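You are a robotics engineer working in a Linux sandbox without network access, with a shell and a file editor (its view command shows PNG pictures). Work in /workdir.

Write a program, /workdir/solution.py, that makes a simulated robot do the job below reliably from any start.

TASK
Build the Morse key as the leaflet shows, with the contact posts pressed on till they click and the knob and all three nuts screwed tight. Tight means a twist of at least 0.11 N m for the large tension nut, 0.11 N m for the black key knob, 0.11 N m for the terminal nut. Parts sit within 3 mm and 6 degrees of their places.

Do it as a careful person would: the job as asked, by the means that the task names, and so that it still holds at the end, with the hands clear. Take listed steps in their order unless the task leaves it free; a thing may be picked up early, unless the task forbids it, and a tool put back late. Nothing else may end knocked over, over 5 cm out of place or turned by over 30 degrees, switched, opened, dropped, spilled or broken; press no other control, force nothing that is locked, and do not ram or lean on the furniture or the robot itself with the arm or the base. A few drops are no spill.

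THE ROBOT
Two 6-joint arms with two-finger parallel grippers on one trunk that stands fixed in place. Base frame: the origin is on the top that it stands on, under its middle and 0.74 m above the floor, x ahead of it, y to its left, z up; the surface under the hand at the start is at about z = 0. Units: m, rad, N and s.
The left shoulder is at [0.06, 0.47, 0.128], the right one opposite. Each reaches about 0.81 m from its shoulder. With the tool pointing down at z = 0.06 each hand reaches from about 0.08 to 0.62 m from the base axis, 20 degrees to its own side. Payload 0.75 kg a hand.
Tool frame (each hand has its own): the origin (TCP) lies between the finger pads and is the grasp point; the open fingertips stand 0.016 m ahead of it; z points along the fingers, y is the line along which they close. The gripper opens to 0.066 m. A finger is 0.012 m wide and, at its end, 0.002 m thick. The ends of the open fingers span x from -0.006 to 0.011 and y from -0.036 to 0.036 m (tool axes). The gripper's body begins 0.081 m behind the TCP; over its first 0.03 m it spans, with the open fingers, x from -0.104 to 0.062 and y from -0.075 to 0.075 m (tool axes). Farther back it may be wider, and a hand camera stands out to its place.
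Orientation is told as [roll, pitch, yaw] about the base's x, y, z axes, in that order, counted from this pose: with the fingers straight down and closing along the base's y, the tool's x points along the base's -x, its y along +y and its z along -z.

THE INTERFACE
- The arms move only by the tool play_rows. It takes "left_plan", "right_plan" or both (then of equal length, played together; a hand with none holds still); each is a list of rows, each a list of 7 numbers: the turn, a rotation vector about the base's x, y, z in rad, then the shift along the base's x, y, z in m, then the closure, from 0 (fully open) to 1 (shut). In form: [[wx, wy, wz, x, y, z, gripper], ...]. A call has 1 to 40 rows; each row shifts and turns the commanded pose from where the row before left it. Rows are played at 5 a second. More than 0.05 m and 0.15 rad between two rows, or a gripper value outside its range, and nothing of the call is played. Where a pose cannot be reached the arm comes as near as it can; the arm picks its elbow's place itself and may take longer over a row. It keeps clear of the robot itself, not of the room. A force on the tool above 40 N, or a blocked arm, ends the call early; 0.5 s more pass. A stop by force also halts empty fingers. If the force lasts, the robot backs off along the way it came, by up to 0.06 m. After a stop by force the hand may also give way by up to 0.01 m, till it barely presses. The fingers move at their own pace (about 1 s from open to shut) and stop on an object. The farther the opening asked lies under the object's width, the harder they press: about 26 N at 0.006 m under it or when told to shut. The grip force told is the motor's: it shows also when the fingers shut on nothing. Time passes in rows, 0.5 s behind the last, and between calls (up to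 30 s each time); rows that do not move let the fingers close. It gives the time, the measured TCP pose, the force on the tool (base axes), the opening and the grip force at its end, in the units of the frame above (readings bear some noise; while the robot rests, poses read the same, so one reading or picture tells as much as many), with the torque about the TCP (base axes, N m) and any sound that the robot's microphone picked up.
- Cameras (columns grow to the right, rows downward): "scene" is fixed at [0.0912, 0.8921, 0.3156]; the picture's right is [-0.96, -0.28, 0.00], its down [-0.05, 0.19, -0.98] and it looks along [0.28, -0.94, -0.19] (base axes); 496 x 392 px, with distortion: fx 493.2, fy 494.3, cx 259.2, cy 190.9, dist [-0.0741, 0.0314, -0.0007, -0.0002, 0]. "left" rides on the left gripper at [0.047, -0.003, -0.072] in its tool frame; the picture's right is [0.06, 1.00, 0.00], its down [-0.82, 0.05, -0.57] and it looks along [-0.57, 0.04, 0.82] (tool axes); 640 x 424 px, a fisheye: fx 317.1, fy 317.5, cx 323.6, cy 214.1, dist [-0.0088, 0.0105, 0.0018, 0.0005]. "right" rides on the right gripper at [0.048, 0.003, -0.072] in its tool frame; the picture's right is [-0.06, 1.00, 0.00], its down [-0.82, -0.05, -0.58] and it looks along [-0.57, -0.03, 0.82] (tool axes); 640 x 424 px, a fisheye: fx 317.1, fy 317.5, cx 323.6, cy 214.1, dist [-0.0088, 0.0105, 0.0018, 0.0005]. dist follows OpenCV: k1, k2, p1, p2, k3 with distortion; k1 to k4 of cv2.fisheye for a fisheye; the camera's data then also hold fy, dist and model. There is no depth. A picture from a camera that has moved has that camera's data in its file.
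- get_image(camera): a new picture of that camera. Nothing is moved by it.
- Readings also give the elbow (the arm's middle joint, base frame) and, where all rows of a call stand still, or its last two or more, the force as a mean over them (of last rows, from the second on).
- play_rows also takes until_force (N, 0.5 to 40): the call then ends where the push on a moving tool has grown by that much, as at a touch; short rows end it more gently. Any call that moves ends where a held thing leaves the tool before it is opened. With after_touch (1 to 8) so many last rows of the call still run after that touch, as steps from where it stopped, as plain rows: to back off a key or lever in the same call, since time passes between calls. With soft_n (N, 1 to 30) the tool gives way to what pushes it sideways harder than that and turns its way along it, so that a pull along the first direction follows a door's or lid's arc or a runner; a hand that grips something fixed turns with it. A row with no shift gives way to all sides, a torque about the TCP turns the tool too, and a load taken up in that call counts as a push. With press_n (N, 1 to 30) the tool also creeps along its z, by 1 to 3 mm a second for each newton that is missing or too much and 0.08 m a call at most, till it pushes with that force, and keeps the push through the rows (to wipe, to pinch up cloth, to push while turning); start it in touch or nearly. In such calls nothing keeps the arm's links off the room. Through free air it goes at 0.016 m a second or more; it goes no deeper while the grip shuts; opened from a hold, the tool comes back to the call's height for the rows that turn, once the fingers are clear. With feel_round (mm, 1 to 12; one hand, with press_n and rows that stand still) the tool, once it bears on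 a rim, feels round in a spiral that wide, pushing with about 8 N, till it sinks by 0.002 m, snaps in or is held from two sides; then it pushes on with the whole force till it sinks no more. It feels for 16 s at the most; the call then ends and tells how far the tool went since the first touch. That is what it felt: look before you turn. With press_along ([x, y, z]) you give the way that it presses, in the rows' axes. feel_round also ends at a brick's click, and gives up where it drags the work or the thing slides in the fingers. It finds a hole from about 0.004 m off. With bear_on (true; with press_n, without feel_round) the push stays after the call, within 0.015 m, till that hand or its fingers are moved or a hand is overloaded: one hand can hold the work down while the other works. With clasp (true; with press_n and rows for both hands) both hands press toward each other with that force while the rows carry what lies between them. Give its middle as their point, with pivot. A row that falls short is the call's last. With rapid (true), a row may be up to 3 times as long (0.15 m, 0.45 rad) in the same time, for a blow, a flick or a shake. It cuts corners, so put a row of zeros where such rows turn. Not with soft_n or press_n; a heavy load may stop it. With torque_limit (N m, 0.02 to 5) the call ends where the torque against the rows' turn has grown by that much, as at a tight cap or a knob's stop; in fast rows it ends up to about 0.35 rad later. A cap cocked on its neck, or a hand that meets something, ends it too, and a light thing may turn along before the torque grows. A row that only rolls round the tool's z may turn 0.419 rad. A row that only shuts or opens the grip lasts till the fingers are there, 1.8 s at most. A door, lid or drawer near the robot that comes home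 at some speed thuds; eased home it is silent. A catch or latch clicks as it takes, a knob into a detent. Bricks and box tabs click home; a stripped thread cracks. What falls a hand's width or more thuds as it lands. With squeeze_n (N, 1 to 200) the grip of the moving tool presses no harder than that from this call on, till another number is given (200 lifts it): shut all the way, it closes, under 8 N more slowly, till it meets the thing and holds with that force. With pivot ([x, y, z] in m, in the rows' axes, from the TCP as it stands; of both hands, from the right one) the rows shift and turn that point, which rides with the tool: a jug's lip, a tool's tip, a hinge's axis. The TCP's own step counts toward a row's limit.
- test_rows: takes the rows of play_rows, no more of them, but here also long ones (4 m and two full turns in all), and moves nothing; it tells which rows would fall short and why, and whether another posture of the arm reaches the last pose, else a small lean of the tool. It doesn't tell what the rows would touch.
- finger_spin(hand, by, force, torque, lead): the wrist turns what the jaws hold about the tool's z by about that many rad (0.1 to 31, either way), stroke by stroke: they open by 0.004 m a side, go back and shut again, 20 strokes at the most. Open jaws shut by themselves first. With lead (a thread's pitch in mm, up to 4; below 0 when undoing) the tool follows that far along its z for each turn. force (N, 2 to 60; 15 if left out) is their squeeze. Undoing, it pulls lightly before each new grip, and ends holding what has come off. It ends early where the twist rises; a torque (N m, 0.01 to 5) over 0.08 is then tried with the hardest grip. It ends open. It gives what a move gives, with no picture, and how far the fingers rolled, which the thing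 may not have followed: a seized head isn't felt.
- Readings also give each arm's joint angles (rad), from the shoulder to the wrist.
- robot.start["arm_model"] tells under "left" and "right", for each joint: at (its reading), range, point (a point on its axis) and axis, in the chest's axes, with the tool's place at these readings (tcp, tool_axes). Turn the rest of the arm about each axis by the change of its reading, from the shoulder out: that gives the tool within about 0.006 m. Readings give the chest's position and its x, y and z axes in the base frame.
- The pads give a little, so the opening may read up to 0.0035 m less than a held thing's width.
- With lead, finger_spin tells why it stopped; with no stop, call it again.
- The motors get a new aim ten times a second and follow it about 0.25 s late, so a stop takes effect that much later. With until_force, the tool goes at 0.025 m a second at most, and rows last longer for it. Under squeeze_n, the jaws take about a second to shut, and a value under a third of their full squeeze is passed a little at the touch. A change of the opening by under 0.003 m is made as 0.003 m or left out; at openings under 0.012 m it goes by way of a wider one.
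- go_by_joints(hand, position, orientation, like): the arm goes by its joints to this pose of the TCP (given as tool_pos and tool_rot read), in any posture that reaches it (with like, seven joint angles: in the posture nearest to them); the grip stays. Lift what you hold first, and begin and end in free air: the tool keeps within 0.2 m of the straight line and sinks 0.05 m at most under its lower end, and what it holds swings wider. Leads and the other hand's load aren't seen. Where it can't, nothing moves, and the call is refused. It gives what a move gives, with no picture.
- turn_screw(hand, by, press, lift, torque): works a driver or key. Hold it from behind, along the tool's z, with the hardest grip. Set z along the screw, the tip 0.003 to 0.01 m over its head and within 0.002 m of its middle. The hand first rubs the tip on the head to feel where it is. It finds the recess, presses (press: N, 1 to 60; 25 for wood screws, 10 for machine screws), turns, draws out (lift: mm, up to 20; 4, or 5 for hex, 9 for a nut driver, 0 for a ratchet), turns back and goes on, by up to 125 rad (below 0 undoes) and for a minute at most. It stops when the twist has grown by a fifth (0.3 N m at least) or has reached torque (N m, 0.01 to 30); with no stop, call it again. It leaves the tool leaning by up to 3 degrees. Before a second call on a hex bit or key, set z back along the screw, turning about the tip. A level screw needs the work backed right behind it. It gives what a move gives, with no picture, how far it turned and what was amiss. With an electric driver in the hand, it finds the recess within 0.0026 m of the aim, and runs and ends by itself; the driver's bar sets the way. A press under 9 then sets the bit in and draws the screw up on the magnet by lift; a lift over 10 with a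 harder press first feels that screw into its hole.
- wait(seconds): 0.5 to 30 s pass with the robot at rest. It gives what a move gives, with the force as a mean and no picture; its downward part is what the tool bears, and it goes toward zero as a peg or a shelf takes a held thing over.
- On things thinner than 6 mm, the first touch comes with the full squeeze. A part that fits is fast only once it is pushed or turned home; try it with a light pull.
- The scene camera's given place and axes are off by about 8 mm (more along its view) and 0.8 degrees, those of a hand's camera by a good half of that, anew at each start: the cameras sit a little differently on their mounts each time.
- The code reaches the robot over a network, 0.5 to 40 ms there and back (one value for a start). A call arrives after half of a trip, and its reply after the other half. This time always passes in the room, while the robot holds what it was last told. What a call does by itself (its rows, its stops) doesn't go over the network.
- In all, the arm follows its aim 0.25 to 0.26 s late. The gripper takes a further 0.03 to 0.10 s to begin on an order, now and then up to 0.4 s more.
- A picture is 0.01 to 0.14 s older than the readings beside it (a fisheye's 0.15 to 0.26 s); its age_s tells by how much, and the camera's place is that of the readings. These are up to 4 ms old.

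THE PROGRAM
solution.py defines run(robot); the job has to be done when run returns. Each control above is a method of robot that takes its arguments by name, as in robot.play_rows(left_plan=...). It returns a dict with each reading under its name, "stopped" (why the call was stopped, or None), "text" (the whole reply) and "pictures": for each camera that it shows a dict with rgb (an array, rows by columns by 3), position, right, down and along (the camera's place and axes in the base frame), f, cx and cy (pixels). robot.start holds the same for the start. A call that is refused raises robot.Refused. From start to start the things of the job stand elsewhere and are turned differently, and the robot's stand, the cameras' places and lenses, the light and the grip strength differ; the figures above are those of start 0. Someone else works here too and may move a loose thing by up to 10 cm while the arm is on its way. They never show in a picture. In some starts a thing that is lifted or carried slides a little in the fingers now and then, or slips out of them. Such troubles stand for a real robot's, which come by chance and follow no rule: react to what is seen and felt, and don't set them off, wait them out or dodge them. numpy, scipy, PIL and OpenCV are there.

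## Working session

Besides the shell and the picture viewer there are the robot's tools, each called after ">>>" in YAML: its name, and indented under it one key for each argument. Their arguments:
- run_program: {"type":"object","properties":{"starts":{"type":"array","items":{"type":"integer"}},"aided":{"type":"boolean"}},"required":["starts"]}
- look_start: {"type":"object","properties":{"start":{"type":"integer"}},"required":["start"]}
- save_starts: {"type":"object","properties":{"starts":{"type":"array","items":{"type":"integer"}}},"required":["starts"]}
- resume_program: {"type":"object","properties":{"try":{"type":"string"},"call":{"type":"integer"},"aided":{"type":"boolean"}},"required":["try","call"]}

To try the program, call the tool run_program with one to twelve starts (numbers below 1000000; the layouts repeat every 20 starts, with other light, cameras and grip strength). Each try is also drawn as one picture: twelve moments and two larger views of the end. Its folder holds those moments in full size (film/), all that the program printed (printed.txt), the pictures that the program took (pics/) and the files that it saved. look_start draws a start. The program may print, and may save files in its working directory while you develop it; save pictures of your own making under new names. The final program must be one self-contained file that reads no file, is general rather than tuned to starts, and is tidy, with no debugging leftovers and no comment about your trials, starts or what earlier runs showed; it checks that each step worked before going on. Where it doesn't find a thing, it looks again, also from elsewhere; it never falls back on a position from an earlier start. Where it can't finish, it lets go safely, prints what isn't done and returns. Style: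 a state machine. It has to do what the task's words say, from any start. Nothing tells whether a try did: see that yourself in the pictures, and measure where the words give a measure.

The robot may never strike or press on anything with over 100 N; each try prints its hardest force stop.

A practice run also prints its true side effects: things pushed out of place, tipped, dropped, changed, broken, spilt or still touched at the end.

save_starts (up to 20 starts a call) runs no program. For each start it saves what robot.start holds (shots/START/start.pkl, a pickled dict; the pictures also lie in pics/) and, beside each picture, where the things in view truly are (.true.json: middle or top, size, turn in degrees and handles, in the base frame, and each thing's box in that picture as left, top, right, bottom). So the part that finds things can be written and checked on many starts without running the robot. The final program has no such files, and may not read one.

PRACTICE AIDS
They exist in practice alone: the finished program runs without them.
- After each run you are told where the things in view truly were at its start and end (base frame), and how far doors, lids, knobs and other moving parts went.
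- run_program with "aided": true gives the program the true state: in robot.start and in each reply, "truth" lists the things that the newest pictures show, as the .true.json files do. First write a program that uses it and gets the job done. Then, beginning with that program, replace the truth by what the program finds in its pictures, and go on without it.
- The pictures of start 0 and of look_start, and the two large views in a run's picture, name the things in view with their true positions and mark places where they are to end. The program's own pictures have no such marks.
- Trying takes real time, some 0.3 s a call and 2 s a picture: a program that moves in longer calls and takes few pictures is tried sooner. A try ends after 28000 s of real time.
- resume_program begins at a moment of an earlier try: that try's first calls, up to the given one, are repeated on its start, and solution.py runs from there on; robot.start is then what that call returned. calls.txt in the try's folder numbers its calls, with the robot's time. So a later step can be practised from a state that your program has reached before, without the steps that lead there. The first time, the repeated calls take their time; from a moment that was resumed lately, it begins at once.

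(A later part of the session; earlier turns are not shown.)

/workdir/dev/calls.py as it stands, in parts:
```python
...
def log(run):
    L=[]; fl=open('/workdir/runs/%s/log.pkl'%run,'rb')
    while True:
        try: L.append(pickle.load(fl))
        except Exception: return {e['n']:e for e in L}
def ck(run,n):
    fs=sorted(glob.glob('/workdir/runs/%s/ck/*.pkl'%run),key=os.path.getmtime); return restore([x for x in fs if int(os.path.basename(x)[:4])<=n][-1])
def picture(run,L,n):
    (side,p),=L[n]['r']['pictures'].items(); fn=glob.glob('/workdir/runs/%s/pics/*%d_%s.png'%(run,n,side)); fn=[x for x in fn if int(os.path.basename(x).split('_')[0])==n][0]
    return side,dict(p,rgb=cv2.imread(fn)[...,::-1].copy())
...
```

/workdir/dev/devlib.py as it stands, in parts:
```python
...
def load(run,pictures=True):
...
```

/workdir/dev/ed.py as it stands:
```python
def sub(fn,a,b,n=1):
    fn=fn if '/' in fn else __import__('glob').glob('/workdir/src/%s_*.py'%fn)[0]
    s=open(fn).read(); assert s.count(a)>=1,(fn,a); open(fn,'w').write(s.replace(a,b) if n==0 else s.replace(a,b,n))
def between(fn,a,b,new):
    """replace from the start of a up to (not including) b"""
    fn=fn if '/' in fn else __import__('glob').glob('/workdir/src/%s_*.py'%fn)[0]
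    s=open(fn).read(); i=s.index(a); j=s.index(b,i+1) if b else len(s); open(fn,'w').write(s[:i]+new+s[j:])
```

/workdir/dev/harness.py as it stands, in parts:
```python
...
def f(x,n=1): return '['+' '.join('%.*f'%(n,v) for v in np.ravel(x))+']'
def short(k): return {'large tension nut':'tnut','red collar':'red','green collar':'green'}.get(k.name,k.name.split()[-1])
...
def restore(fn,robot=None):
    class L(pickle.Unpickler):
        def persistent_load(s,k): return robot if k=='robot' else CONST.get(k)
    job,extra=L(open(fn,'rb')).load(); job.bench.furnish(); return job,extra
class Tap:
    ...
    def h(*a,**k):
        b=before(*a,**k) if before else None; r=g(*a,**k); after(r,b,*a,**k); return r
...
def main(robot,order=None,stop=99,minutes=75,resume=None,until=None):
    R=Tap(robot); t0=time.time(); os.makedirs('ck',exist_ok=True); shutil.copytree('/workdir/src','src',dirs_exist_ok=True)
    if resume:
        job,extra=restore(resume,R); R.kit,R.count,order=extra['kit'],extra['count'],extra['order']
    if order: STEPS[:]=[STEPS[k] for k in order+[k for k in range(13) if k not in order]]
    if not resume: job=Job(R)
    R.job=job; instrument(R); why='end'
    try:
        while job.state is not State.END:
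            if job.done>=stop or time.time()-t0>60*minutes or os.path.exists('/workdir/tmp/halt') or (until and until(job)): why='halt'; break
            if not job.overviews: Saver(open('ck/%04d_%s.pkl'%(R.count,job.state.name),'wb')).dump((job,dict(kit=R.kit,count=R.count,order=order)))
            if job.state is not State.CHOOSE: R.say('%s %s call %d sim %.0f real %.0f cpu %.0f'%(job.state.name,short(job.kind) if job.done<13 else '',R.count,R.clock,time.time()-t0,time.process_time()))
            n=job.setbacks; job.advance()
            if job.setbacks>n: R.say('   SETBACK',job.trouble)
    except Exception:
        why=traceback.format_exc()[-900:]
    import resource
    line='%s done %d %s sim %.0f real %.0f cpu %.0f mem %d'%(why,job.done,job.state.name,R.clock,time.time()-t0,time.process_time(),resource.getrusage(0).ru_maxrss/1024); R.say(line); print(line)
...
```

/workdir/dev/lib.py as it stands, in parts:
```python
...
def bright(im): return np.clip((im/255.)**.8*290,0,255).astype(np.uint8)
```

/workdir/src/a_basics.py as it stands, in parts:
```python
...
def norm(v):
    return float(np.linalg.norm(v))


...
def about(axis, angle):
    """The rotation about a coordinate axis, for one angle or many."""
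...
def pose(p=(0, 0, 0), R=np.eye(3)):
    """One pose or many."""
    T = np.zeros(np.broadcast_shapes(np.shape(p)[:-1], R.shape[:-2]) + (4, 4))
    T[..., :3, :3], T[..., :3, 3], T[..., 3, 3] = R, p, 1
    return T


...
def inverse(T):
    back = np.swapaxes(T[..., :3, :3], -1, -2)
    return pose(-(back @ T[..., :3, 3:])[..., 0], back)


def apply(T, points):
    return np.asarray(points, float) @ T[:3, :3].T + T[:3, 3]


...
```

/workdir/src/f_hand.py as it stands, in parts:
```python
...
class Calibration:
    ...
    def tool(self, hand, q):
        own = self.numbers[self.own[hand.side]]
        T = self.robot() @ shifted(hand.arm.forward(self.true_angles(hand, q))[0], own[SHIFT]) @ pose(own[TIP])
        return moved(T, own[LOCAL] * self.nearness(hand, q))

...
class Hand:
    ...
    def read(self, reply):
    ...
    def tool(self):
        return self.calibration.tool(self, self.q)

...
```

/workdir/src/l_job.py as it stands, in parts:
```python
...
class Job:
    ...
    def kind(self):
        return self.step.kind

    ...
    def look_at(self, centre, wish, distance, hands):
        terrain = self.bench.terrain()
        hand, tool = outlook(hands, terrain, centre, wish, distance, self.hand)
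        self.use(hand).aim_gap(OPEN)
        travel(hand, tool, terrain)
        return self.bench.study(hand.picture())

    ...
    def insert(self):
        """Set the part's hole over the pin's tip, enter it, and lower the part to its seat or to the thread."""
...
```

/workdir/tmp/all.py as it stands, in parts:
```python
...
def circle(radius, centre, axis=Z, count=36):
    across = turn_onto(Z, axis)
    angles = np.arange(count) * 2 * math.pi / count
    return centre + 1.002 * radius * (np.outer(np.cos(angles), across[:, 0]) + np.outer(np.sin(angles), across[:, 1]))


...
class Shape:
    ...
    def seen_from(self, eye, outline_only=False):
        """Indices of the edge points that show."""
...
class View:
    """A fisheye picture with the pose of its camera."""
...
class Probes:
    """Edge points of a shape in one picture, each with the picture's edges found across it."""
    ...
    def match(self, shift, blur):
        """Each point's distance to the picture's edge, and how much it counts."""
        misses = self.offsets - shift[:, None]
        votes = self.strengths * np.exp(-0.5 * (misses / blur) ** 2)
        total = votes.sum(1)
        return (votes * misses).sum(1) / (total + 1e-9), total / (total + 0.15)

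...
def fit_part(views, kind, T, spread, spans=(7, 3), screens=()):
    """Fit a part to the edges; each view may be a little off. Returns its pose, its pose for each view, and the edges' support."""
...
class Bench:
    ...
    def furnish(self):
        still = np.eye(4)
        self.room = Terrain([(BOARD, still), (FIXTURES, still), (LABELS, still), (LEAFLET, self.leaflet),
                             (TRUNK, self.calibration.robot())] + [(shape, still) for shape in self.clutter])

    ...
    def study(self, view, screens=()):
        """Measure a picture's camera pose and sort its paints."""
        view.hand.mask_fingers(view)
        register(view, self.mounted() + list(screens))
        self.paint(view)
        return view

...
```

```bash
cd /workdir && python3 - <<'E'
import sys; sys.path.insert(0,'dev')
from ed import *
between('/workdir/dev/calls.py','def picture','if __name__','''def picture(run,L,n):
    (side,p),=L[n]['r']['pictures'].items(); k=sum(1 for m in L if 0<m<n and L[m]['name']=='get_image')
    fs=sorted((x for x in glob.glob('/workdir/runs/%s/pics/*.png'%run) if not os.path.basename(x).startswith('000_')),key=lambda x:int(os.path.basename(x).split('_')[0]))
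    assert side in fs[k]; return side,dict(p,rgb=cv2.imread(fs[k])[...,::-1].copy())
def view_at(run,L,n,job=None,study=True):
    """the picture of call n as the program would have it"""
    job=job or ck(run,n-1)[0]; side,p=picture(run,L,n); h=[h for h in job.hands if h.side==side][0]
    h.read([L[m]['r'] for m in range(n,-1,-1) if L[m]['name']!='get_image'][0]); v=View(p); v.camera=h.tool@h.mount; v.hand,v.q,v.gap=h,h.q,h.gap
    return (job.bench.study(v) if study else v),job
def states(run): return [(m[1],m[2],int(m[3])) for l in open('/workdir/runs/%s/trace.txt'%run) for m in [re.match(r'([A-Z_]+) (\\w*) call (\\d+)',l)] if m]
def pics(L,a,b): return [n for n in range(a+1,b+1) if n in L and L[n]['name']=='get_image']
def grid_save(ims,cols,fn):
    ims=ims+[0*ims[0]]*(-len(ims)%cols); cv2.imwrite(fn,np.vstack([np.hstack(ims[i:i+cols]) for i in range(0,len(ims),cols)])[...,::-1])
def overlay(v,items,c,half,n=330,gain=True):
    im,proj=look_at(v,c,half,n); im=bright(im) if gain else im
    for sh,T in items:
        P=apply(T,sh.edges[sh.seen_from(apply(inverse(T),v.camera[:3,3])),0])
        for u in proj(P): cv2.circle(im,tuple(int(x) for x in np.round(u*8)),7,(255,0,255),-1,cv2.LINE_AA,3)
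    return im
''')
E
cat > tmp/o1.py <<'E'
import sys; sys.path.insert(0,'/workdir/dev')
from calls import *
ims=[]
for run,name in [('021_start0','knob'),('021_start14','knob'),('021_start19','nut')]:
    L=log(run); S=states(run)
    i=[k for k,s in enumerate(S) if s[:2]==('PICK',name)][-1]
    j=[k for k,s in enumerate(S) if s[:2]==('INSPECT',name)][-1]
    job=ck(run,S[i][2])[0]; kind=job.kind; T=job.spot.pose
    ns=pics(L,S[j][2],S[j+1][2])+pics(L,S[i][2],S[i+1][2])
    for n in ns:
        v,_=view_at(run,L,n,job); ims.append(overlay(v,[(kind.shape,T)],apply(T,kind.middle),1.6*kind.radius))
    n=pics(L,S[i+2][2],S[i+3][2])[0]; v,job=view_at(run,L,n); T=v.hand.tool@job.held
    ims.append(overlay(v,[(kind.shape,T)],apply(T,kind.middle),1.6*kind.radius))
grid_save(ims,4,'/workdir/tmp/o.png')
E
python3 tmp/o1.py
```

```text
(no output)
```

View /workdir/tmp/o.png

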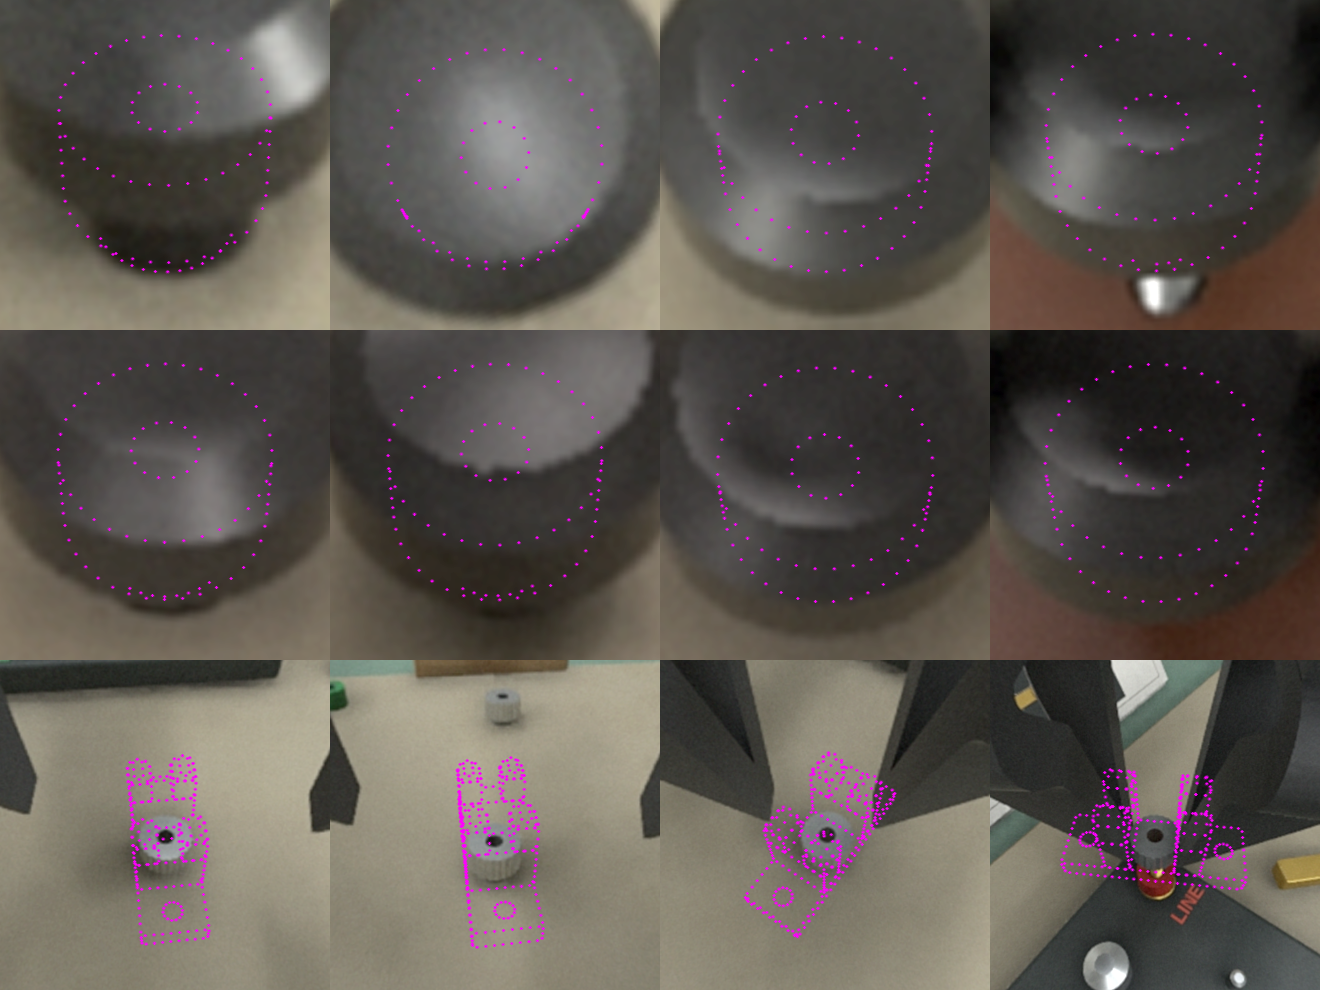

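```bash
cd /workdir && python3 - <<'E'
import sys; sys.path.insert(0,'dev')
from ed import *
sub('/workdir/dev/harness.py',"job,extra=L(open(fn,'rb')).load(); job.bench.furnish(); return job,extra","job,extra=L(open(fn,'rb')).load(); job.bench.furnish(); reorder(extra['order']); return job,extra\nALL=list(STEPS)\ndef reorder(order): STEPS[:]=[ALL[k] for k in (order or [])+[k for k in range(13) if k not in (order or [])]]")
sub('/workdir/dev/harness.py',"    if order: STEPS[:]=[STEPS[k] for k in order+[k for k in range(13) if k not in order]]\n","    reorder(order)\n")
E
python3 tmp/o1.py
```

```text
(no output)
```

View /workdir/tmp/o.png

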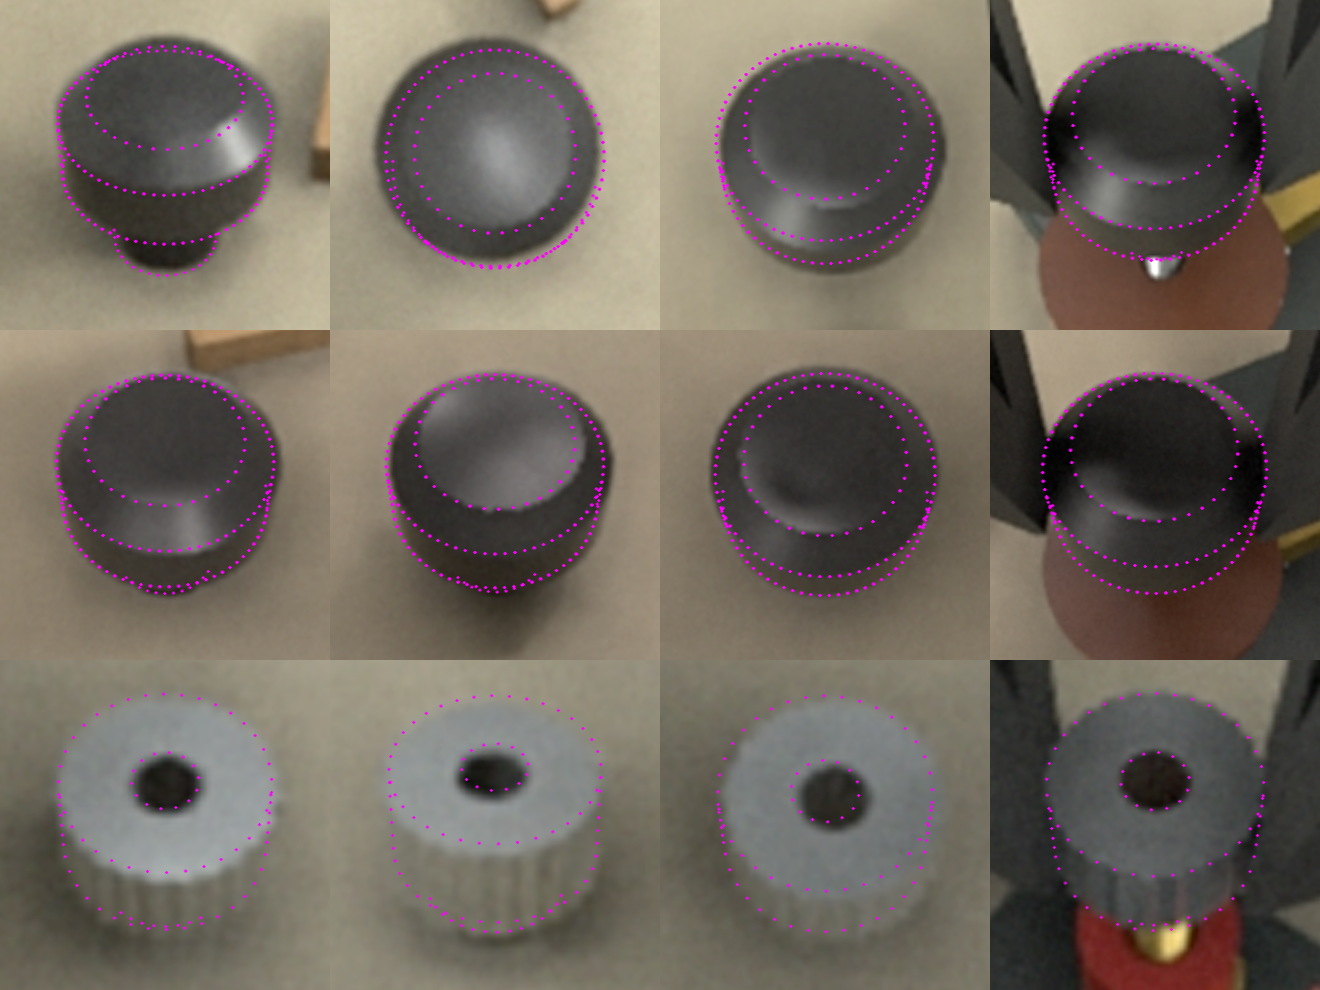

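```bash
cd /workdir && cat src/h_parts.py
```

```text
# --------------------------------------------------------------------------
# Finding the loose parts
# --------------------------------------------------------------------------

# A tint is (log red/green, log blue/green), counted from the board's. Each colour spans a line between two tints.
PAINT_TINTS = [((-0.05, 0.095), (-0.08, 0.2)), ((0.0, -0.33), (0.2, -0.78)), ((0.55, 0.06), (1.1, 0.15)),
               ((-0.5, -0.17), (-0.95, -0.42)), ((0.29, -0.03), (0.36, -0.05))]
GROUND_TINTS = [((0, 0), (-0.27, 0.05)), ((0, 0), (0.18, -0.18)), ((-0.14, 0.135), (-0.17, 0.135))]
TINT_STEP = 0.01


def paint_table():
    """For each tint, how surely it is each paint (0 to 255)."""
    tints = (np.indices((256, 256)).transpose(1, 2, 0) - 128) * TINT_STEP
    distances = []
    for a, b in np.array(PAINT_TINTS + GROUND_TINTS):
        share = np.clip((tints - a) @ (b - a) / ((b - a) @ (b - a)), 0, 1)
        distances.append(np.linalg.norm(tints - a - share[..., None] * (b - a), axis=-1))
    own = distances[:len(PAINT_TINTS)]
    others = [np.min(distances[:k] + distances[k + 1:], 0) for k in range(len(own))]
    return np.stack([255 * np.clip(0.5 + (b - a) / (b + a), 0, 1) for a, b in zip(own, others)], -1).astype(np.uint8)


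PAINT_TABLE = paint_table()


def tones(rgb):
    """The tint and the log of the brightness."""
    logs = np.log(rgb + np.float32(6))
    return np.stack([logs[..., 0] - logs[..., 1], logs[..., 2] - logs[..., 1], logs.mean(-1)], -1)


def board_tone(view):
    x, y = np.meshgrid(np.linspace(-0.13, 0.13, 40), np.linspace(-0.28, 0.28, 80))
    pixels = view.project(np.stack([x, y, np.full(x.shape, BOARD_TOP)], -1)[(np.abs(x) > 0.1) | (np.abs(y) > 0.075)])
    pixels = pixels[view.shows(pixels)]
    return np.median(tones(view.sample(view.rgb, pixels)), 0) if len(pixels) > 60 else None


def blot(view, image, shape, T):
    """Clear the pixels that a shape covers."""
    for solid in shape.solids:
        points = apply(inverse(view.camera) @ T, np.vstack([solid.edges[:, 0], solid.corners]))
        pixels = view.pixels(points[points[:, 2] > 0.2 * np.linalg.norm(points, axis=1)])
        if len(pixels) > 2:
            cv2.fillConvexPoly(image, cv2.convexHull(np.round(pixels).astype(np.int32)), 0)


def sort_paints(view, white, known):
    """Give a view its paints, and the pixels that known things leave clear."""
    view.white = white
    tints = (tones(cv2.GaussianBlur(view.rgb.astype(np.float32), (0, 0), 0.8)) - white)[..., :2]
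    index = np.clip(np.round(tints / TINT_STEP) + 128, 0, 255).astype(int)
    view.paints = PAINT_TABLE[index[..., 0], index[..., 1]].transpose(2, 0, 1).copy()
    clear = np.ones_like(view.free)
    for shape, T in known:
        blot(view, clear, shape, T)
    view.clear = cv2.erode(clear, np.ones((5, 5), np.uint8)) & view.free


def find_leaflet(views):
    place = lambda x: [inverse(view.camera) @ flat_pose(x) for view in views]
    probe = lambda poses, span: [Probes(view, LEAFLET, local, span, greener_outside) for view, local in zip(views, poses)]
    found = adjust(probe, place, (BOARD_HALF[0] + 0.035, 0, 0), np.array([0.015, 0.05, 2 * DEG]), (70, 30, 10, 4))[0]
    return flat_pose(found - X * 1.5 * MM)


def find_blobs(views, terrain):
    """The patches of each paint on and around the board, as points two millimetres apart."""
    x, y = np.meshgrid(np.arange(-0.27, 0.24, 2 * MM), np.arange(-0.45, 0.45, 2 * MM), indexing="ij")
    points = np.stack([x, y, 0 * x], -1)
    points[..., 2] = np.minimum(terrain.under(points), BASE_TOP) + 7 * MM
    votes, total = np.zeros((len(PAINT_TINTS),) + x.shape), np.full(x.shape, 0.33 ** -4)
    for view in views:
        pixels = view.project(points)
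        weight = view.sample(view.clear, pixels) / np.square(np.square(points - view.camera[:3, 3]).sum(-1))
        votes += [weight * view.sample(paint, pixels) / 255 for paint in view.paints]
        total += weight
    for paint, share in enumerate(votes / total):
        labels, _ = ndimage.label(ndimage.gaussian_filter(share, 0.7) > 0.36)
        for label in np.flatnonzero(np.bincount(labels.ravel())[1:] >= 8) + 1:
            yield paint, points[labels == label]


def nearest_views(views, centre, reach, count=4):
    around = centre + reach * np.array([0 * X, X, -X, Y, -Y])
    worth = [np.mean(v.sample(v.clear, v.project(around))) ** 2 / norm(centre - v.camera[:3, 3]) for v in views]
    return [views[k] for k in np.argsort(worth)[::-1][:count] if worth[k] >= 0.62 * max(worth)]


WALL, TOP, HOLE = 1, 2, 3


class Patch:
    """One paint round a spot as several views show it, laid flat on a level."""

    def __init__(self, views, paint, centre, half):
        self.views, self.centre, self.cell = views, centre, max(0.6 * MM, half / 85)
        self.middle, self.most = round(half / self.cell), round(0.009 / self.cell)
        offsets = (np.indices((2 * self.middle + 1,) * 2)[::-1].transpose(1, 2, 0) - self.middle) * self.cell
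        pixels = [view.project(centre + np.dstack([offsets, 0 * offsets[..., 0]])) for view in views]
        self.clear = np.array([view.sample(view.clear, p) for view, p in zip(views, pixels)], np.float32)
        self.paint = self.clear * np.float32([view.sample(view.paints[paint], p) / 255 for view, p in zip(views, pixels)])
        self.tones = np.array([tones(view.sample(view.rgb, p)) - view.white for view, p in zip(views, pixels)])

    def draw(self, shape, poses):
        """For each view, what shows where: holes, faces that mirror the sky, and walls that may mirror the ground."""
        images = np.zeros(self.paint.shape, np.uint8)
        for view, T, image in zip(self.views, poses, images):
            eye, own_eye = view.camera[:3, 3], apply(inverse(T), view.camera[:3, 3])

            def fill(points, value):
                rays = apply(T, points) - eye
                cast = (eye + rays * (self.centre[2] - eye[2]) / rays[:, 2:] - self.centre)[:, :2] / self.cell + self.middle
                cv2.fillConvexPoly(image, cv2.convexHull(np.round(cast * 8).astype(np.int32)), value, cv2.LINE_4, 3)

            for solid in sorted(shape.solids, key=lambda s: -norm(s.corners.mean(0) - own_eye)):
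                fill(solid.corners, WALL)
                sight = unit(own_eye - solid.spots)
                facing = (sight * solid.normals).sum(1, keepdims=True)
                skyward = np.flatnonzero((facing[:, 0] > 0) & ((2 * facing * solid.normals - sight) @ T[2, :3] > 0.1))
                if len(skyward):
                    fill(np.vstack([solid.faces[k] for k in skyward]), TOP)
            for mouth in shape.rims:
                if unit(own_eye - mouth[0, 0]) @ mouth[0, 2] > 0.35:
                    fill(mouth[:, 0], HOLE)
        return images

    def best_shift(self, shape, T):
        """How much paint and little else a shape can cover when shifted, and its pose then."""
        most = self.most
        images = self.draw(shape, [T] * len(self.views))[:, most:-most, most:-most]
        gain = sum(cv2.matchTemplate(np.dstack([paint, paint - clear]), np.float32([[0, 0], [1, 0.25], [1, 1], [1, 0]])[image], cv2.TM_CCORR)
                   for paint, clear, image in zip(self.paint, self.clear, images))
        row, column = np.unravel_index(gain.argmax(), gain.shape)
        return gain.max(), shifted(T, np.array([column - most, row - most, 0]) * self.cell)

    def widened(self, masks, by):
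        wide = 2 * round(by / self.cell) + 1
        return ndimage.maximum_filter(masks, (1, wide, wide))

    def agreement(self, kind, poses):
        """How well a part's outlines, holes and tone agree with the pictures (about 1 at best)."""
        images = self.draw(kind.shape, poses)
        inside, holes = images > 0, (images == HOLE) & (self.clear > 0)
        lacking = ((self.clear - self.paint) * np.array([0, 0.25, 1, 0])[images]).sum()
        score = (self.paint * inside).sum() / ((self.paint * self.widened(inside, 5 * MM)).sum() + lacking + 30)
        for light, hole, rim_ in zip(self.tones[..., 2], holes, self.widened(holes, 2 * MM) & inside & ~holes & (self.clear > 0)):
            if min(hole.sum(), rim_.sum()) > 3:
                score += np.clip(np.median(light[rim_]) - np.percentile(light[hole], 35) - 0.2, -0.3, 0.3) * 0.5 / len(images)
        tops = (images == TOP) & (self.paint > 0.5)
        if kind.tone and tops.any():
            score -= 0.02 * np.minimum(np.square((np.median(self.tones[tops], 0)[1:] - kind.tone) / (0.03, 0.3)), 9).sum()
        return score


def resting_poses(kind, centre, direction, levels):
    """The ways in which a part may lie about here, on one of these levels or leaning from one to another."""
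    leaning = len(levels) > 1
    if kind is LEVER:
        turns = [about(2, direction + end + d * DEG) @ about(0, roll * DEG)
                 for end in (0, math.pi) for d in (-4, 0, 4) for roll in (0, -30, 30)]
    else:
        tilts = [t for t in (0, 90, 180, 55, 135) if (t <= 90 or not kind.two_way) and (leaning or t % 90 == 0)]
        counts = [1 if kind.round and t % 180 == 0 else 8 if t % 90 else 16 if kind.round else 24 for t in tilts]
        turns = [about(2, 2 * math.pi * k / n) @ about(1, t * DEG) for t, n in zip(tilts, counts) for k in range(n)]
    underside = kind.shape.solids[0].corners if kind is LEVER else kind.shape.corners
    for R in turns:
        for level in levels:
            yield pose(np.r_[(centre - R @ kind.middle)[:2], level - (underside @ R[2]).min()], R)


def fit_part(views, kind, T, spread, spans=(7, 3), screens=()):
    """Fit a part to the edges; each view may be a little off. Returns its pose, its pose for each view, and the edges' support."""
    centred, back = T @ pose(kind.middle), pose(-kind.middle)
    eyes = inverse(np.array([view.camera for view in views]))
    doubts = [0.004 * norm(view.camera[:3, 3] - T[:3, 3]) * (len(views) > 1) + 1e-6 for view in views]
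    each = lambda x: shifted(moved(centred, x[:6]) @ back, x[6:].reshape(-1, 3))
    hiding = [[(shape, eye @ place) for shape, place in screens] for eye in eyes]
    probe = lambda poses, span: [Probes(view, kind.shape, local, span, screens=own) for view, local, own in zip(views, poses, hiding)]
    step, _, support = adjust(probe, lambda x: eyes @ each(x), np.zeros(6 + 3 * len(views)), np.r_[spread, np.repeat(doubts, 3)], spans)
    support = np.concatenate(support)
    return moved(centred, step[:6]) @ back, each(step), support.sum() / (len(support) + 3)


FLAT = np.array([0.2 * DEG, 0.2 * DEG, 8 * DEG, 2.5 * MM, 2.5 * MM, 0.15 * MM])
LEANING = np.r_[[8 * DEG] * 3, [2.5 * MM] * 3]
NEARLY = np.array([0.3 * DEG, 0.3 * DEG, 4 * DEG, 2.5 * MM, 2.5 * MM, 0.3 * MM])


def recognise(views, kind, centre, direction, terrain):
    """The best pose of a part of this kind at a spot, with its score."""
    reach = max(kind.radius, kind.height / 2) + 0.006
    around = centre + np.vstack([circle(share * reach, np.zeros(3)) for share in (0.3, 0.6, 1)])
    levels = set(np.round(terrain.under(around[terrain.under(around) < BASE_TOP + MM] if kind is not LEVER else centre + np.outer(np.linspace(-reach, reach, 40), heading(direction))), 3))
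    levels = {level for level in levels if level in (0, 0.01, 0.018, 0.028)} or {BOARD_TOP}
    patch = Patch(nearest_views(views, centre, 0.7 * kind.radius), kind.paint, centre, 0.016 + 1.15 * max(kind.radius, kind.height))
    trials = sorted((patch.best_shift(kind.shape, T) for T in resting_poses(kind, centre, direction, levels)), key=lambda t: -t[0])
    best, tried = (-1.0, trials[0][1]), []
    for gain, T in trials:
        if len(tried) > 6 or gain < 0.6 * trials[0][0] or any(alike(kind, T, other) for other in tried):
            continue
        tried.append(T)
        flat = abs(T[2, 2] - round(T[2, 2])) < 0.01
        for spread, penalty in [(FLAT, 0)] * int(flat) + [(LEANING, 0.07)] * (len(levels) > 1 or not flat):
            found, poses, support = fit_part(patch.views, kind, T, spread, (12, 6, 3) if kind is LEVER else (7, 3))
            score = patch.agreement(kind, poses) + 0.5 * (support - 0.6) - penalty - terrain.unrest(kind, found)
            if score > best[0]:
                best = (score, found)
    return best


def confirm(view, kind, T):
    """The score and pose of a part that is expected close to pose T."""
    patch = Patch([view], kind.paint, apply(T, kind.middle), 0.016 + 1.15 * max(kind.radius, kind.height))
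    options = []
    for start in (T, patch.best_shift(kind.shape, T)[1]):
        found, poses, support = fit_part([view], kind, start, NEARLY, (12, 6, 3))
        options.append((patch.agreement(kind, poses) + 0.5 * (support - 0.6), found))
    return max(options, key=lambda option: option[0])


def alike(kind, A, B):
    cosine = A[:3, 2] @ B[:3, 2]
    same_way = max(cosine, -cosine * kind.two_way) > 0.88 and (kind.round or A[:3, 0] @ B[:3, 0] > 0.88)
    return same_way and abs(apply(A, kind.middle)[2] - apply(B, kind.middle)[2]) < 0.005
```

```bash
cd /workdir && cat > tmp/o2.py <<'E'
import sys; sys.path.insert(0,'/workdir/dev')
from calls import *
import collections
data=[]
for run in sorted(os.path.basename(x) for x in glob.glob('/workdir/runs/02[01]_start*')):
    L=log(run); S=states(run)
    for i,s in enumerate(S[:-2]):
        if s[0]=='PICK' and S[i+1][0]=='CARRY' and s[1] in('knob','nut','tnut','post','spring','red','bush','plate'):
            job=ck(run,s[2])[0]
            if job.spot is None or job.spot.pose[2,2]**2<.99: continue
            T=job.spot.pose; ns=pics(L,s[2],S[i+1][2])
            if S[i-2][0]=='INSPECT': ns=pics(L,S[i-2][2],S[i-1][2])+ns
            for n in ns:
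                v,_=view_at(run,L,n,job); del v.hand,v.paints; data.append((run,s[1],v,T))
pickle.dump([(a,b,vars(v),T) for a,b,v,T in data],open('/workdir/tmp/stand.pkl','wb'))
print(len(data))
E
python3 tmp/o2.py; cat > tmp/o3.py <<'E'
import sys; sys.path.insert(0,'/workdir/dev')
from calls import *
import collections
K={short(k):k for k in KINDS}; R=collections.defaultdict(list); Zs=collections.defaultdict(list)
for run,name,d,T in pickle.load(open('/workdir/tmp/stand.pkl','rb')):
    v=View.__new__(View); vars(v).update(d); k=K[name]
    if T[2,2]<0: T=T@pose(Z*k.height,about(0,math.pi))
    if abs(T[2,3]-.01)>.002: continue
    T=pose(np.r_[T[:2,3],.01])
    Zs[name].append(fit_part([v],k,T,np.array([1e-4,1e-4,1e-4,.002,.002,.01]),(7,4,3))[0][2,3]*1e3-10)
    F=fit_part([v],k,T,np.array([1e-4,1e-4,1e-4,.002,.002,1e-6]),(7,4,3))[0]
    p=Probes(v,k.shape,inverse(v.camera)@F,3); m,w=p.match(np.zeros(len(p.points)),1.0); mm=norm(v.camera[:3,3]-F[:3,3])/v.focal[0]*1e3
    for pt,a,b,e in zip(p.points,m,w,k.shape.edges[p.index]):
        ring=abs(e[1,2])<.05; near=apply(inverse(F),v.camera[:3,3])[:2]@pt[:2]>0
        R[name,(round(norm(pt[:2])*1e3,1),round(pt[2]*1e3,1),'near' if near else 'far') if ring else (round(norm(pt[:2])*1e3),0,'side')].append((a*mm,b))
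for name in Zs:
    print(name,'dz %.2f +- %.2f n%d'%(np.mean(Zs[name]),np.std(Zs[name]),len(Zs[name])),'; '.join('%s %.2f(%d)'%(' '.join(map(str,k[1])),np.average(np.array(x)[:,0],weights=np.array(x)[:,1]+1e-6),np.array(x)[:,1].sum()) for k,x in sorted(R.items()) if k[0]==name and np.array(x)[:,1].sum()>25))
E
python3 tmp/o3.py
```

```text
118
red dz -0.79 +- 0.54 n8 2.9 9.8 far -0.25(45); 2.9 9.8 near -0.12(47); 7.5 -0.0 near -0.10(109); 7.5 9.8 far 0.04(123); 7.5 9.8 near 0.02(120); 8 0 side -0.21(88)
nut dz 1.66 +- 0.43 n19 2.6 13.0 far 0.04(114); 2.6 13.0 near 0.04(114); 5.7 -0.0 near 0.18(91); 8 0 side -0.02(173); 8.2 4.1 near 0.03(239); 8.2 13.0 far 0.21(281); 8.2 13.0 near 0.14(285)
spring dz -3.90 +- 3.22 n19 4.3 20.0 far -0.05(89); 4.3 20.0 near 0.05(98); 5.9 -0.0 near -0.12(205); 5.9 20.0 far -0.18(216); 5.9 20.0 near -0.08(252); 6 0 side -0.14(352)
post dz 0.94 +- 1.61 n13 3.0 20.0 far 0.04(180); 3.0 20.0 near 0.00(174); 7.0 0.0 near 0.03(142); 7 0 side -0.06(193); 7.0 17.0 far 0.06(353); 7.0 17.0 near 0.08(373)
bush dz 0.81 +- 0.42 n12 2.9 7.8 far -0.28(68); 2.9 7.8 near -0.16(70); 8.0 -0.0 near -0.00(150); 8 0 side -0.13(90); 8.0 7.8 far 0.20(182); 8.0 7.8 near 0.03(183)
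tnut dz 0.79 +- 0.50 n9 2.6 13.0 far 0.02(54); 2.6 13.0 near 0.04(54); 10.7 4.1 near 0.01(114); 10.7 13.0 far 0.10(137); 10.7 13.0 near 0.12(131); 11 0 side 0.03(87)
knob dz 3.06 +- 2.39 n8 7.1 -0.0 near 0.17(30); 9.7 26.3 far 0.52(123); 9.7 26.3 near -0.02(201); 13.5 13.8 near 0.10(401); 13.5 22.5 far 0.41(292); 13.5 22.5 near 0.19(435); 14 0 side 0.17(75)
```

```bash
cd /workdir && clean(){ sed -E 's/ real [0-9]+ cpu [0-9]+//; s/-0\.0/0/g; s/([ [])0\.0/\10/g' | cut -c1-150; }; echo == 14; awk '/^INSERT knob/{n++} n>=3' runs/021_start14/trace.txt | head -42 | clean; echo == 8; awk '/^CHECK tnut/{p=1} /^INSERT knob/{p=0} p' runs/021_start8/trace.txt | grep -v " reg " | clean | head -60
```

```text
== 14
INSERT knob call 515 sim 666
   settle True 1 [0 -0.1 -0.1 0.3 0 0.5]
   held 0.64 [0.4 0 0.1 0.1 0 -0.2] gap 26.4 [-72.3 -18.2 89.7] t1 d-174 true [-72 -16 87] t0 y-138
   #518 reg True [0 0 0 0.2 -0.1 0.1] base [-1.8 -3.5 2.1]
   fit lever 0.36 [0 -0.1 0.8 -0.3 0 0.1] [-11.4 -7.2 60.4] t1 d10 true [-11 -4 60] t1 y-88
   settle True 5 [-0.5 -0.5 -0.3 0.4 -0.4 1.2]
   lower 1 [0 -0.1 0 -0.9 -0.2 -0.6] F [2.1, 3.9, 5.7] 
   lower 1 [-0.2 0.2 0 -0.9 -0.6 -0.8] F [-10.0, -16.1, -3.1] 
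SCREW knob call 527 sim 677
   #529 reg True [0 0.1 -0.5 -0.6 -2.6 0.3] base [-5.1 -0.6 6.8]
   fit lever 0.16 [0 0 0.3 0.1 -0.4 0] [-14.3 -5.5 60.4] t1 d15 true [-11 -4 60] t1 y-88
   fit knob 0.24 [0.1 0.3 0 1.0 0.9 0.2] [-73.7 -20.2 81.1] t0 d-116 true [-73 -20 75] t9 y-127
   settle True 4 [-0.9 0 0.1 -0.3 -0.3 -0.2]
   grip 26.4 24.7
   lower 1 [0.2 -0.1 0.1 0.1 0.6 1.4] F [6.1, 8.8, 12.6] 
   roll 5.60 tw 06 gap 26.4 [-2.4 1.8 -0.1] at 0.89 lag 17
SCREW knob call 538 sim 690
   #540 reg True [-0.1 0 0 -0.1 0 -0.2] base [-4.3 -1.0 7.0]
   fit lever 0.16 [0 0 0.3 0.1 -0.5 0] [-13.5 -6.0 60.4] t1 d15 true [-11 -4 60] t1 y-88
   fit knob 0.23 [0.3 -0.3 0 -1.5 2.1 -0.5] [-75.5 -19.7 79.7] t1 d-143 true [-78 -15 75] t1 y-91
   settle True 2 [-0.4 0 0.2 0.3 0.6 0.2]
   grip 26.4 25.3
   lower 1 [0.1 -0.1 0 -0.2 0.2 1.5] F [-1.0, -3.7, 6.9] 
   roll 5.60 tw 04 gap 26.4 [-3.1 2.7 -0.1] at 1.78 lag 12
SCREW knob call 547 sim 703
   #549 reg True [0 0 -0.2 0 -1.2 0.1] base [-5.5 0.6 8.5]
   fit lever 0.15 [0 0 1.8 -0.3 0.9 0] [-14.9 -3.3 60.3] t1 d18 true [-11 -4 60] t1 y-88
   fit knob 0.11 [-0.2 -0.1 0 -1.7 1.2 0.1] [-76.3 -20.7 79.6] t1 d-166 true [-292 30 14] t90 y156
   settle True 6 [-0.6 -0.4 0.1 0.5 -0.6 0.4]
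   grip 0 17.4
   SETBACK the black key knob could not be gripped for screwing
SCREW knob call 558 sim 715
   #560 reg True [-0.1 0 0.6 0.7 3.8 -0.1] base [-1.9 -4.6 2.2]
   fit lever 0.19 [0 0 -1.1 -0.1 0.6 0] [-11.6 -7.7 60.4] t1 d9 true [-11 -4 60] t1 y-88
   fit knob 0.11 [-0.1 0 0 0 -1.1 0.1] [-73.0 -20.5 79.7] t1 d-163 true [-292 30 14] t90 y156
   settle True 0 [-0.7 -0.3 0.2 -0.6 0.2 0.9]
   grip 0 19.6
   SETBACK the black key knob could not be gripped for screwing
SCREW knob call 563 sim 719
   #565 reg True [-0.1 0 0 0.4 0.1 -0.2] base [-1.7 -4.6 2.2]
   fit lever 0.14 [-0.1 -0.1 -0.7 0.1 -0.6 0] [-11.3 -8.9 60.4] t1 d9 true [-11 -4 60] t1 y-88
   fit knob 08 [-0.2 0 0 -0.4 1.2 -0.1] [-73.2 -18.1 79.4] t0 d-177 true [-292 30 14] t90 y156
== 8
CHECK tnut call 451 sim 602
   fit tnut 0.79 [0.2 -0.4 0 -0.6 -0.1 0.1] [-14.1 2.1 72.6] t0 d-156 true [-15 1 72] t0 y87
INSPECT knob call 453 sim 604
   review False knob 0.94 post 0.20 nut 0.13 bush 04 [-33.5 -271.5 24.4] t0 d-66 true [-60 -207 22] t64 y65
INSPECT knob call 458 sim 617
   !!459 right hand out of reach, approached as far as the arm can: row 7 (row 7: the arm would meet the robot's body; short by 016 m and 035 rad)
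   travel short right [-3.3 -1.1 4.9 46.7 15.4 11.4]
   !!461 right hand out of reach, approached as far as the arm can: row 1 (row 1: the arm would meet the robot's body; short by 003 m and 0.105 rad)
   travel short right [-5.8 10.3 -155.7 60.7 -16.2 7.4]
   review True knob 0.41 post 0.16 nut 06 [-179.0 -452.8 13.5] t90 d-65 true [-60 -207 22] t64 y65
PLAN knob call 462 sim 620
   plan Rstand 10.3(0,48>-42)@-112,-210
PICK knob call 462 sim 620
   !!463 right hand out of reach, approached as far as the arm can: row 1 (row 1: the arm would meet the robot's body; short by 022 m and 0.122 rad)
   travel short right [-24.6 -12.6 9.0 60.5 10.4 21.8]
   confirm 0.42 [-179.7 -452.5 13.5] t90 d-55 by [-2.9 -1.0 0] true [-60 -207 22] t64 y65
   !!465 right hand out of reach, approached as far as the arm can: row 4 (row 4: the arm would meet the robot's body; short by 004 m and 035 rad)
   !!466 right hand out of reach, approached as far as the arm can: row 1 (row 1: the arm would meet the robot's body; short by 015 m and 0.14 rad)
   !!467 right hand out of reach, approached as far as the arm can: row 1 (row 1: the arm would meet the robot's body; short by 016 m and 0.14 rad)
   !!468 right hand out of reach, approached as far as the arm can: row 1 (row 1: the arm would meet the robot's body; short by 016 m and 0.14 rad)
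   !!469 right hand out of reach, approached as far as the arm can: row 1 (row 1: the arm would meet the robot's body; short by 016 m and 0.14 rad)
   !!470 right hand out of reach, approached as far as the arm can: row 1 (row 1: the arm would meet the robot's body; short by 016 m and 0.14 rad)
   !!471 right hand out of reach, approached as far as the arm can: row 1 (row 1: the arm would meet the robot's body; short by 015 m and 0.14 rad)
   !!472 right hand out of reach, approached as far as the arm can: row 1 (row 1: the arm would meet the robot's body; short by 015 m and 0.14 rad)
   settle False 7 [-19.6 -13.0 -1.2 51.8 3.7 42.2]
   grip 0 25.5
   SETBACK the black key knob could not be gripped
INSPECT knob call 475 sim 632
   !!476 right hand out of reach, approached as far as the arm can: row 1 (row 1: the arm would meet the robot's body; short by 016 m and 017 rad)
   travel short right [0.6 -2.1 2.9 42.9 15.1 31.0]
   !!478 stopped in row 5 (right hand): the force on the tool passed its limit at 58 N (the readings are from after the stop) (hand on the robot's bod
   travel short right [5.2 11.4 169.1 60.7 -24.4 29.2]
   review True knob 0.38 post 04 nut 09 [-212.2 -440.5 13.5] t90 d-64 true [-60 -207 22] t64 y65
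PLAN knob call 479 sim 634
   plan Rstand 14.1(19,47>-42n)@-112,-210
PICK knob call 479 sim 634
   !!480 right hand out of reach, approached as far as the arm can: row 1 (row 1: the arm would meet the robot's body; short by 02 m and 0.122 rad)
   travel short right [-21.9 -24.7 1.5 67.5 -13.4 41.0]
   confirm 0.32 [-211.4 -440.3 13.5] t90 d-67 by [1.4 0.5 -0.1] true [-60 -207 22] t64 y65
   !!482 right hand out of reach, approached as far as the arm can: row 4 (row 4: the arm would meet the robot's body; short by 004 m and 017 rad)
   !!483 right hand out of reach, approached as far as the arm can: row 1 (row 1: the arm would meet the robot's body; short by 019 m and 0.14 rad)
   !!484 right hand out of reach, approached as far as the arm can: row 1 (row 1: the arm would meet the robot's body; short by 018 m and 0.122 rad)
   !!485 right hand out of reach, approached as far as the arm can: row 1 (row 1: the arm would meet the robot's body; short by 019 m and 0.122 rad)
   !!486 right hand out of reach, approached as far as the arm can: row 1 (row 1: the arm would meet the robot's body; short by 017 m and 0.122 rad)
   !!487 right hand out of reach, approached as far as the arm can: row 1 (row 1: the arm would meet the robot's body; short by 018 m and 0.122 rad)
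   !!488 right hand out of reach, approached as far as the arm can: row 1 (row 1: the arm would meet the robot's body; short by 018 m and 0.122 rad)
   !!489 right hand out of reach, approached as far as the arm can: row 1 (row 1: the arm would meet the robot's body; short by 018 m and 0.122 rad)
   settle False 7 [-20.2 -22.1 3.6 74.6 -12.7 60.6]
   grip 0 23.3
   SETBACK the black key knob could not be gripped
INSPECT knob call 492 sim 646
   !!493 right hand out of reach, approached as far as the arm can: row 2 (row 2: the arm would meet the robot's body; short by 006 m and 035 rad)
   travel short right [-5.1 1.6 -20.2 47.3 -2.5 35.6]
   !!495 right hand out of reach, approached as far as the arm can: row 8 (row 8: the arm would meet the robot's body; short by 005 m and 0.122 rad)
   travel short right [18.3 32.8 142.7 52.6 -21.1 23.8]
   review True knob 0.37 post 07 nut 03 [-217.6 -420.4 13.6] t90 d-32 true [-60 -207 22] t64 y65
PLAN knob call 496 sim 649
   plan Rstand 10.4(0,48>-42)@-112,-210
PICK knob call 496 sim 649
   !!497 right hand out of reach, approached as far as the arm can: row 1 (row 1: the arm would meet the robot's body; short by 005 m and 0.122 rad)
```

```bash
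cd /workdir && cat > dev/moves.py <<'E'
"""moves.py run [name...]: where things truly moved, other than the part being handled."""
import sys; sys.path.insert(0,'/workdir/dev')
from calls import *
def moves(run,names=()):
    L=log(run); S=states(run); last={}; kit=None; out=[]
    for n,e in L.items():
        T=e['r'].get('truth',[]) if e['r']['pictures'] else []
        for t in T:
            if 'board' in t['name'] and kit is None: kit=np.array([*t['centre'][:2],0])
        st=([s for s in S if s[2]<n] or [('','',0)])[-1]
        for t in T:
            if 'tilt' not in t or kit is None: continue
            p=(np.array(t['centre'])-kit)*1e3; nm=t['name'].split()[-1] if 'collar' not in t['name'] and 'tension' not in t['name'] else 'tnut' if 'tension' in t['name'] else t['name'].split()[0]
            c=last.setdefault(nm,[]); o=min(c,key=lambda o:norm(o[0]-p),default=None)
            if o is None or (nm in('post','nut') and len(c)<2 and norm(o[0]-p)>3 and n<60): c.append([p,t['tilt'],t['yaw'],n]); continue
            if norm(o[0]-p)>(2.5 if nm in('base','board') else 3.5) or abs(o[1]-t['tilt'])>8 or (nm in('base','board','lever') and abs((o[2]-t['yaw']+180)%360-180)>2):
                if (nm in names) if names else (nm!=st[1] or st[0] in('INSPECT','SURVEY')) and (p[2]<35 or nm in('base','lever') or o[0][2]<35 and p[2]<28): out.append('%s %d-%d %s %s>%s t%d y%d'%(nm,o[3],n,st[0][:4]+':'+st[1],f(o[0],0),f(p,0),t['tilt'],t['yaw']))
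                o[:3]=p,t['tilt'],t['yaw']
            o[3]=n
    return out
if __name__=='__main__':
    for run in sys.argv[1].split(','): print(run,'; '.join(moves(run,sys.argv[2:])))
E
python3 dev/moves.py $(ls runs | grep 021_ | paste -sd,)
```

```text
021_start0 lever 143-157 CHEC:plate [-10 0 69]>[-8 0 60] t1 y-90
021_start10 post 49-59 INSP:post [56 90 16]>[51 92 17] t90 y151; lever 184-213 PRES:post [99 -310 20]>[98 -313 20] t11 y58; base 290-295 INSE:nut [0 0 43]>[-1 1 47] t3 y-90; base 295-312 SCRE:nut [-1 1 47]>[0 0 43] t0 y-90; base 365-378 SCRE:nut [0 0 43]>[1 3 43] t0 y-88
021_start11 post 48-55 INSP:post [-28 90 29]>[-27 89 17] t90 y-120; post 131-131 INSP:post [-42 0 38]>[-55 119 17] t90 y70; post 133-133 INSP:post [-42 0 38]>[-55 119 17] t90 y70; base 298-306 SCRE:nut [0 0 43]>[1 3 43] t0 y-88; base 501-508 TIGH:nut [1 3 43]>[0 0 43] t0 y-90
021_start12 base 372-392 SCRE:tnut [0 0 43]>[-2 2 43] t0 y-92; lever 392-418 SCRE:tnut [-8 -1 60]>[-11 1 60] t1 y-91
021_start13 post 55-63 INSP:post [-85 120 29]>[48 -75 17] t91 y-56; post 63-63 INSP:post [48 -75 17]>[-84 119 17] t90 y89; post 63-65 INSP:post [-84 119 17]>[48 -75 17] t91 y-56; post 65-65 INSP:post [48 -75 17]>[-84 119 17] t90 y89; post 109-112 INSP:post [-42 0 38]>[48 -75 17] t91 y-56; post 112-114 INSP:post [-42 0 38]>[48 -75 17] t91 y-56
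021_start14 lever 419-444 SCRE:tnut [-9 -1 60]>[-11 -4 60] t1 y-88; base 419-444 SCRE:tnut [0 0 43]>[-2 -3 43] t0 y-88
021_start18 
021_start19 base 352-360 SCRE:nut [0 0 43]>[3 2 43] t0 y-88; base 380-392 TIGH:nut [3 2 43]>[4 5 43] t0 y-85; base 414-436 TIGH:nut [4 5 43]>[5 8 43] t0 y-83
021_start4 spring 61-73 INSP:spring [-60 85 16]>[-63 87 16] t90 y149; lever 256-267 CHEC:plate [-10 0 69]>[-9 1 66] t15 y-93; plate 267-269 SURV:plate [-894 21 -720]>[-1181 91 -720] t90 y-14; plate 269-271 SURV:plate [-1181 91 -720]>[-1218 100 -720] t90 y166
021_start5 post 43-50 INSP:post [-56 -117 28]>[-58 -116 17] t90 y-90; post 105-112 INSP:post [113 -28 29]>[112 -28 17] t90 y180; base 264-277 TIGH:nut [0 0 43]>[-2 3 53] t8 y-92; base 277-288 TIGH:nut [-2 3 53]>[1 -1 43] t0 y-91
021_start6 post 37-50 INSP:post [150 68 7]>[156 67 7] t90 y-10; red 55-67 CARR:post [-63 -299 15]>[-69 -307 7] t90 y177; post 67-77 INSP:post [6 90 31]>[4 87 17] t90 y-121
021_start8 cradle 65-77 SURV:cradle [101 129 27]>[97 122 27] t0 y-1; knob 148-151 PICK:lever [-34 -271 24]>[-60 -208 22] t64 y65; tnut 243-250 INSP:tnut [-86 90 35]>[-85 88 20] t90 y120; base 711-732 SCRE:knob [0 0 43]>[-2 -2 43] t0 y-88
```

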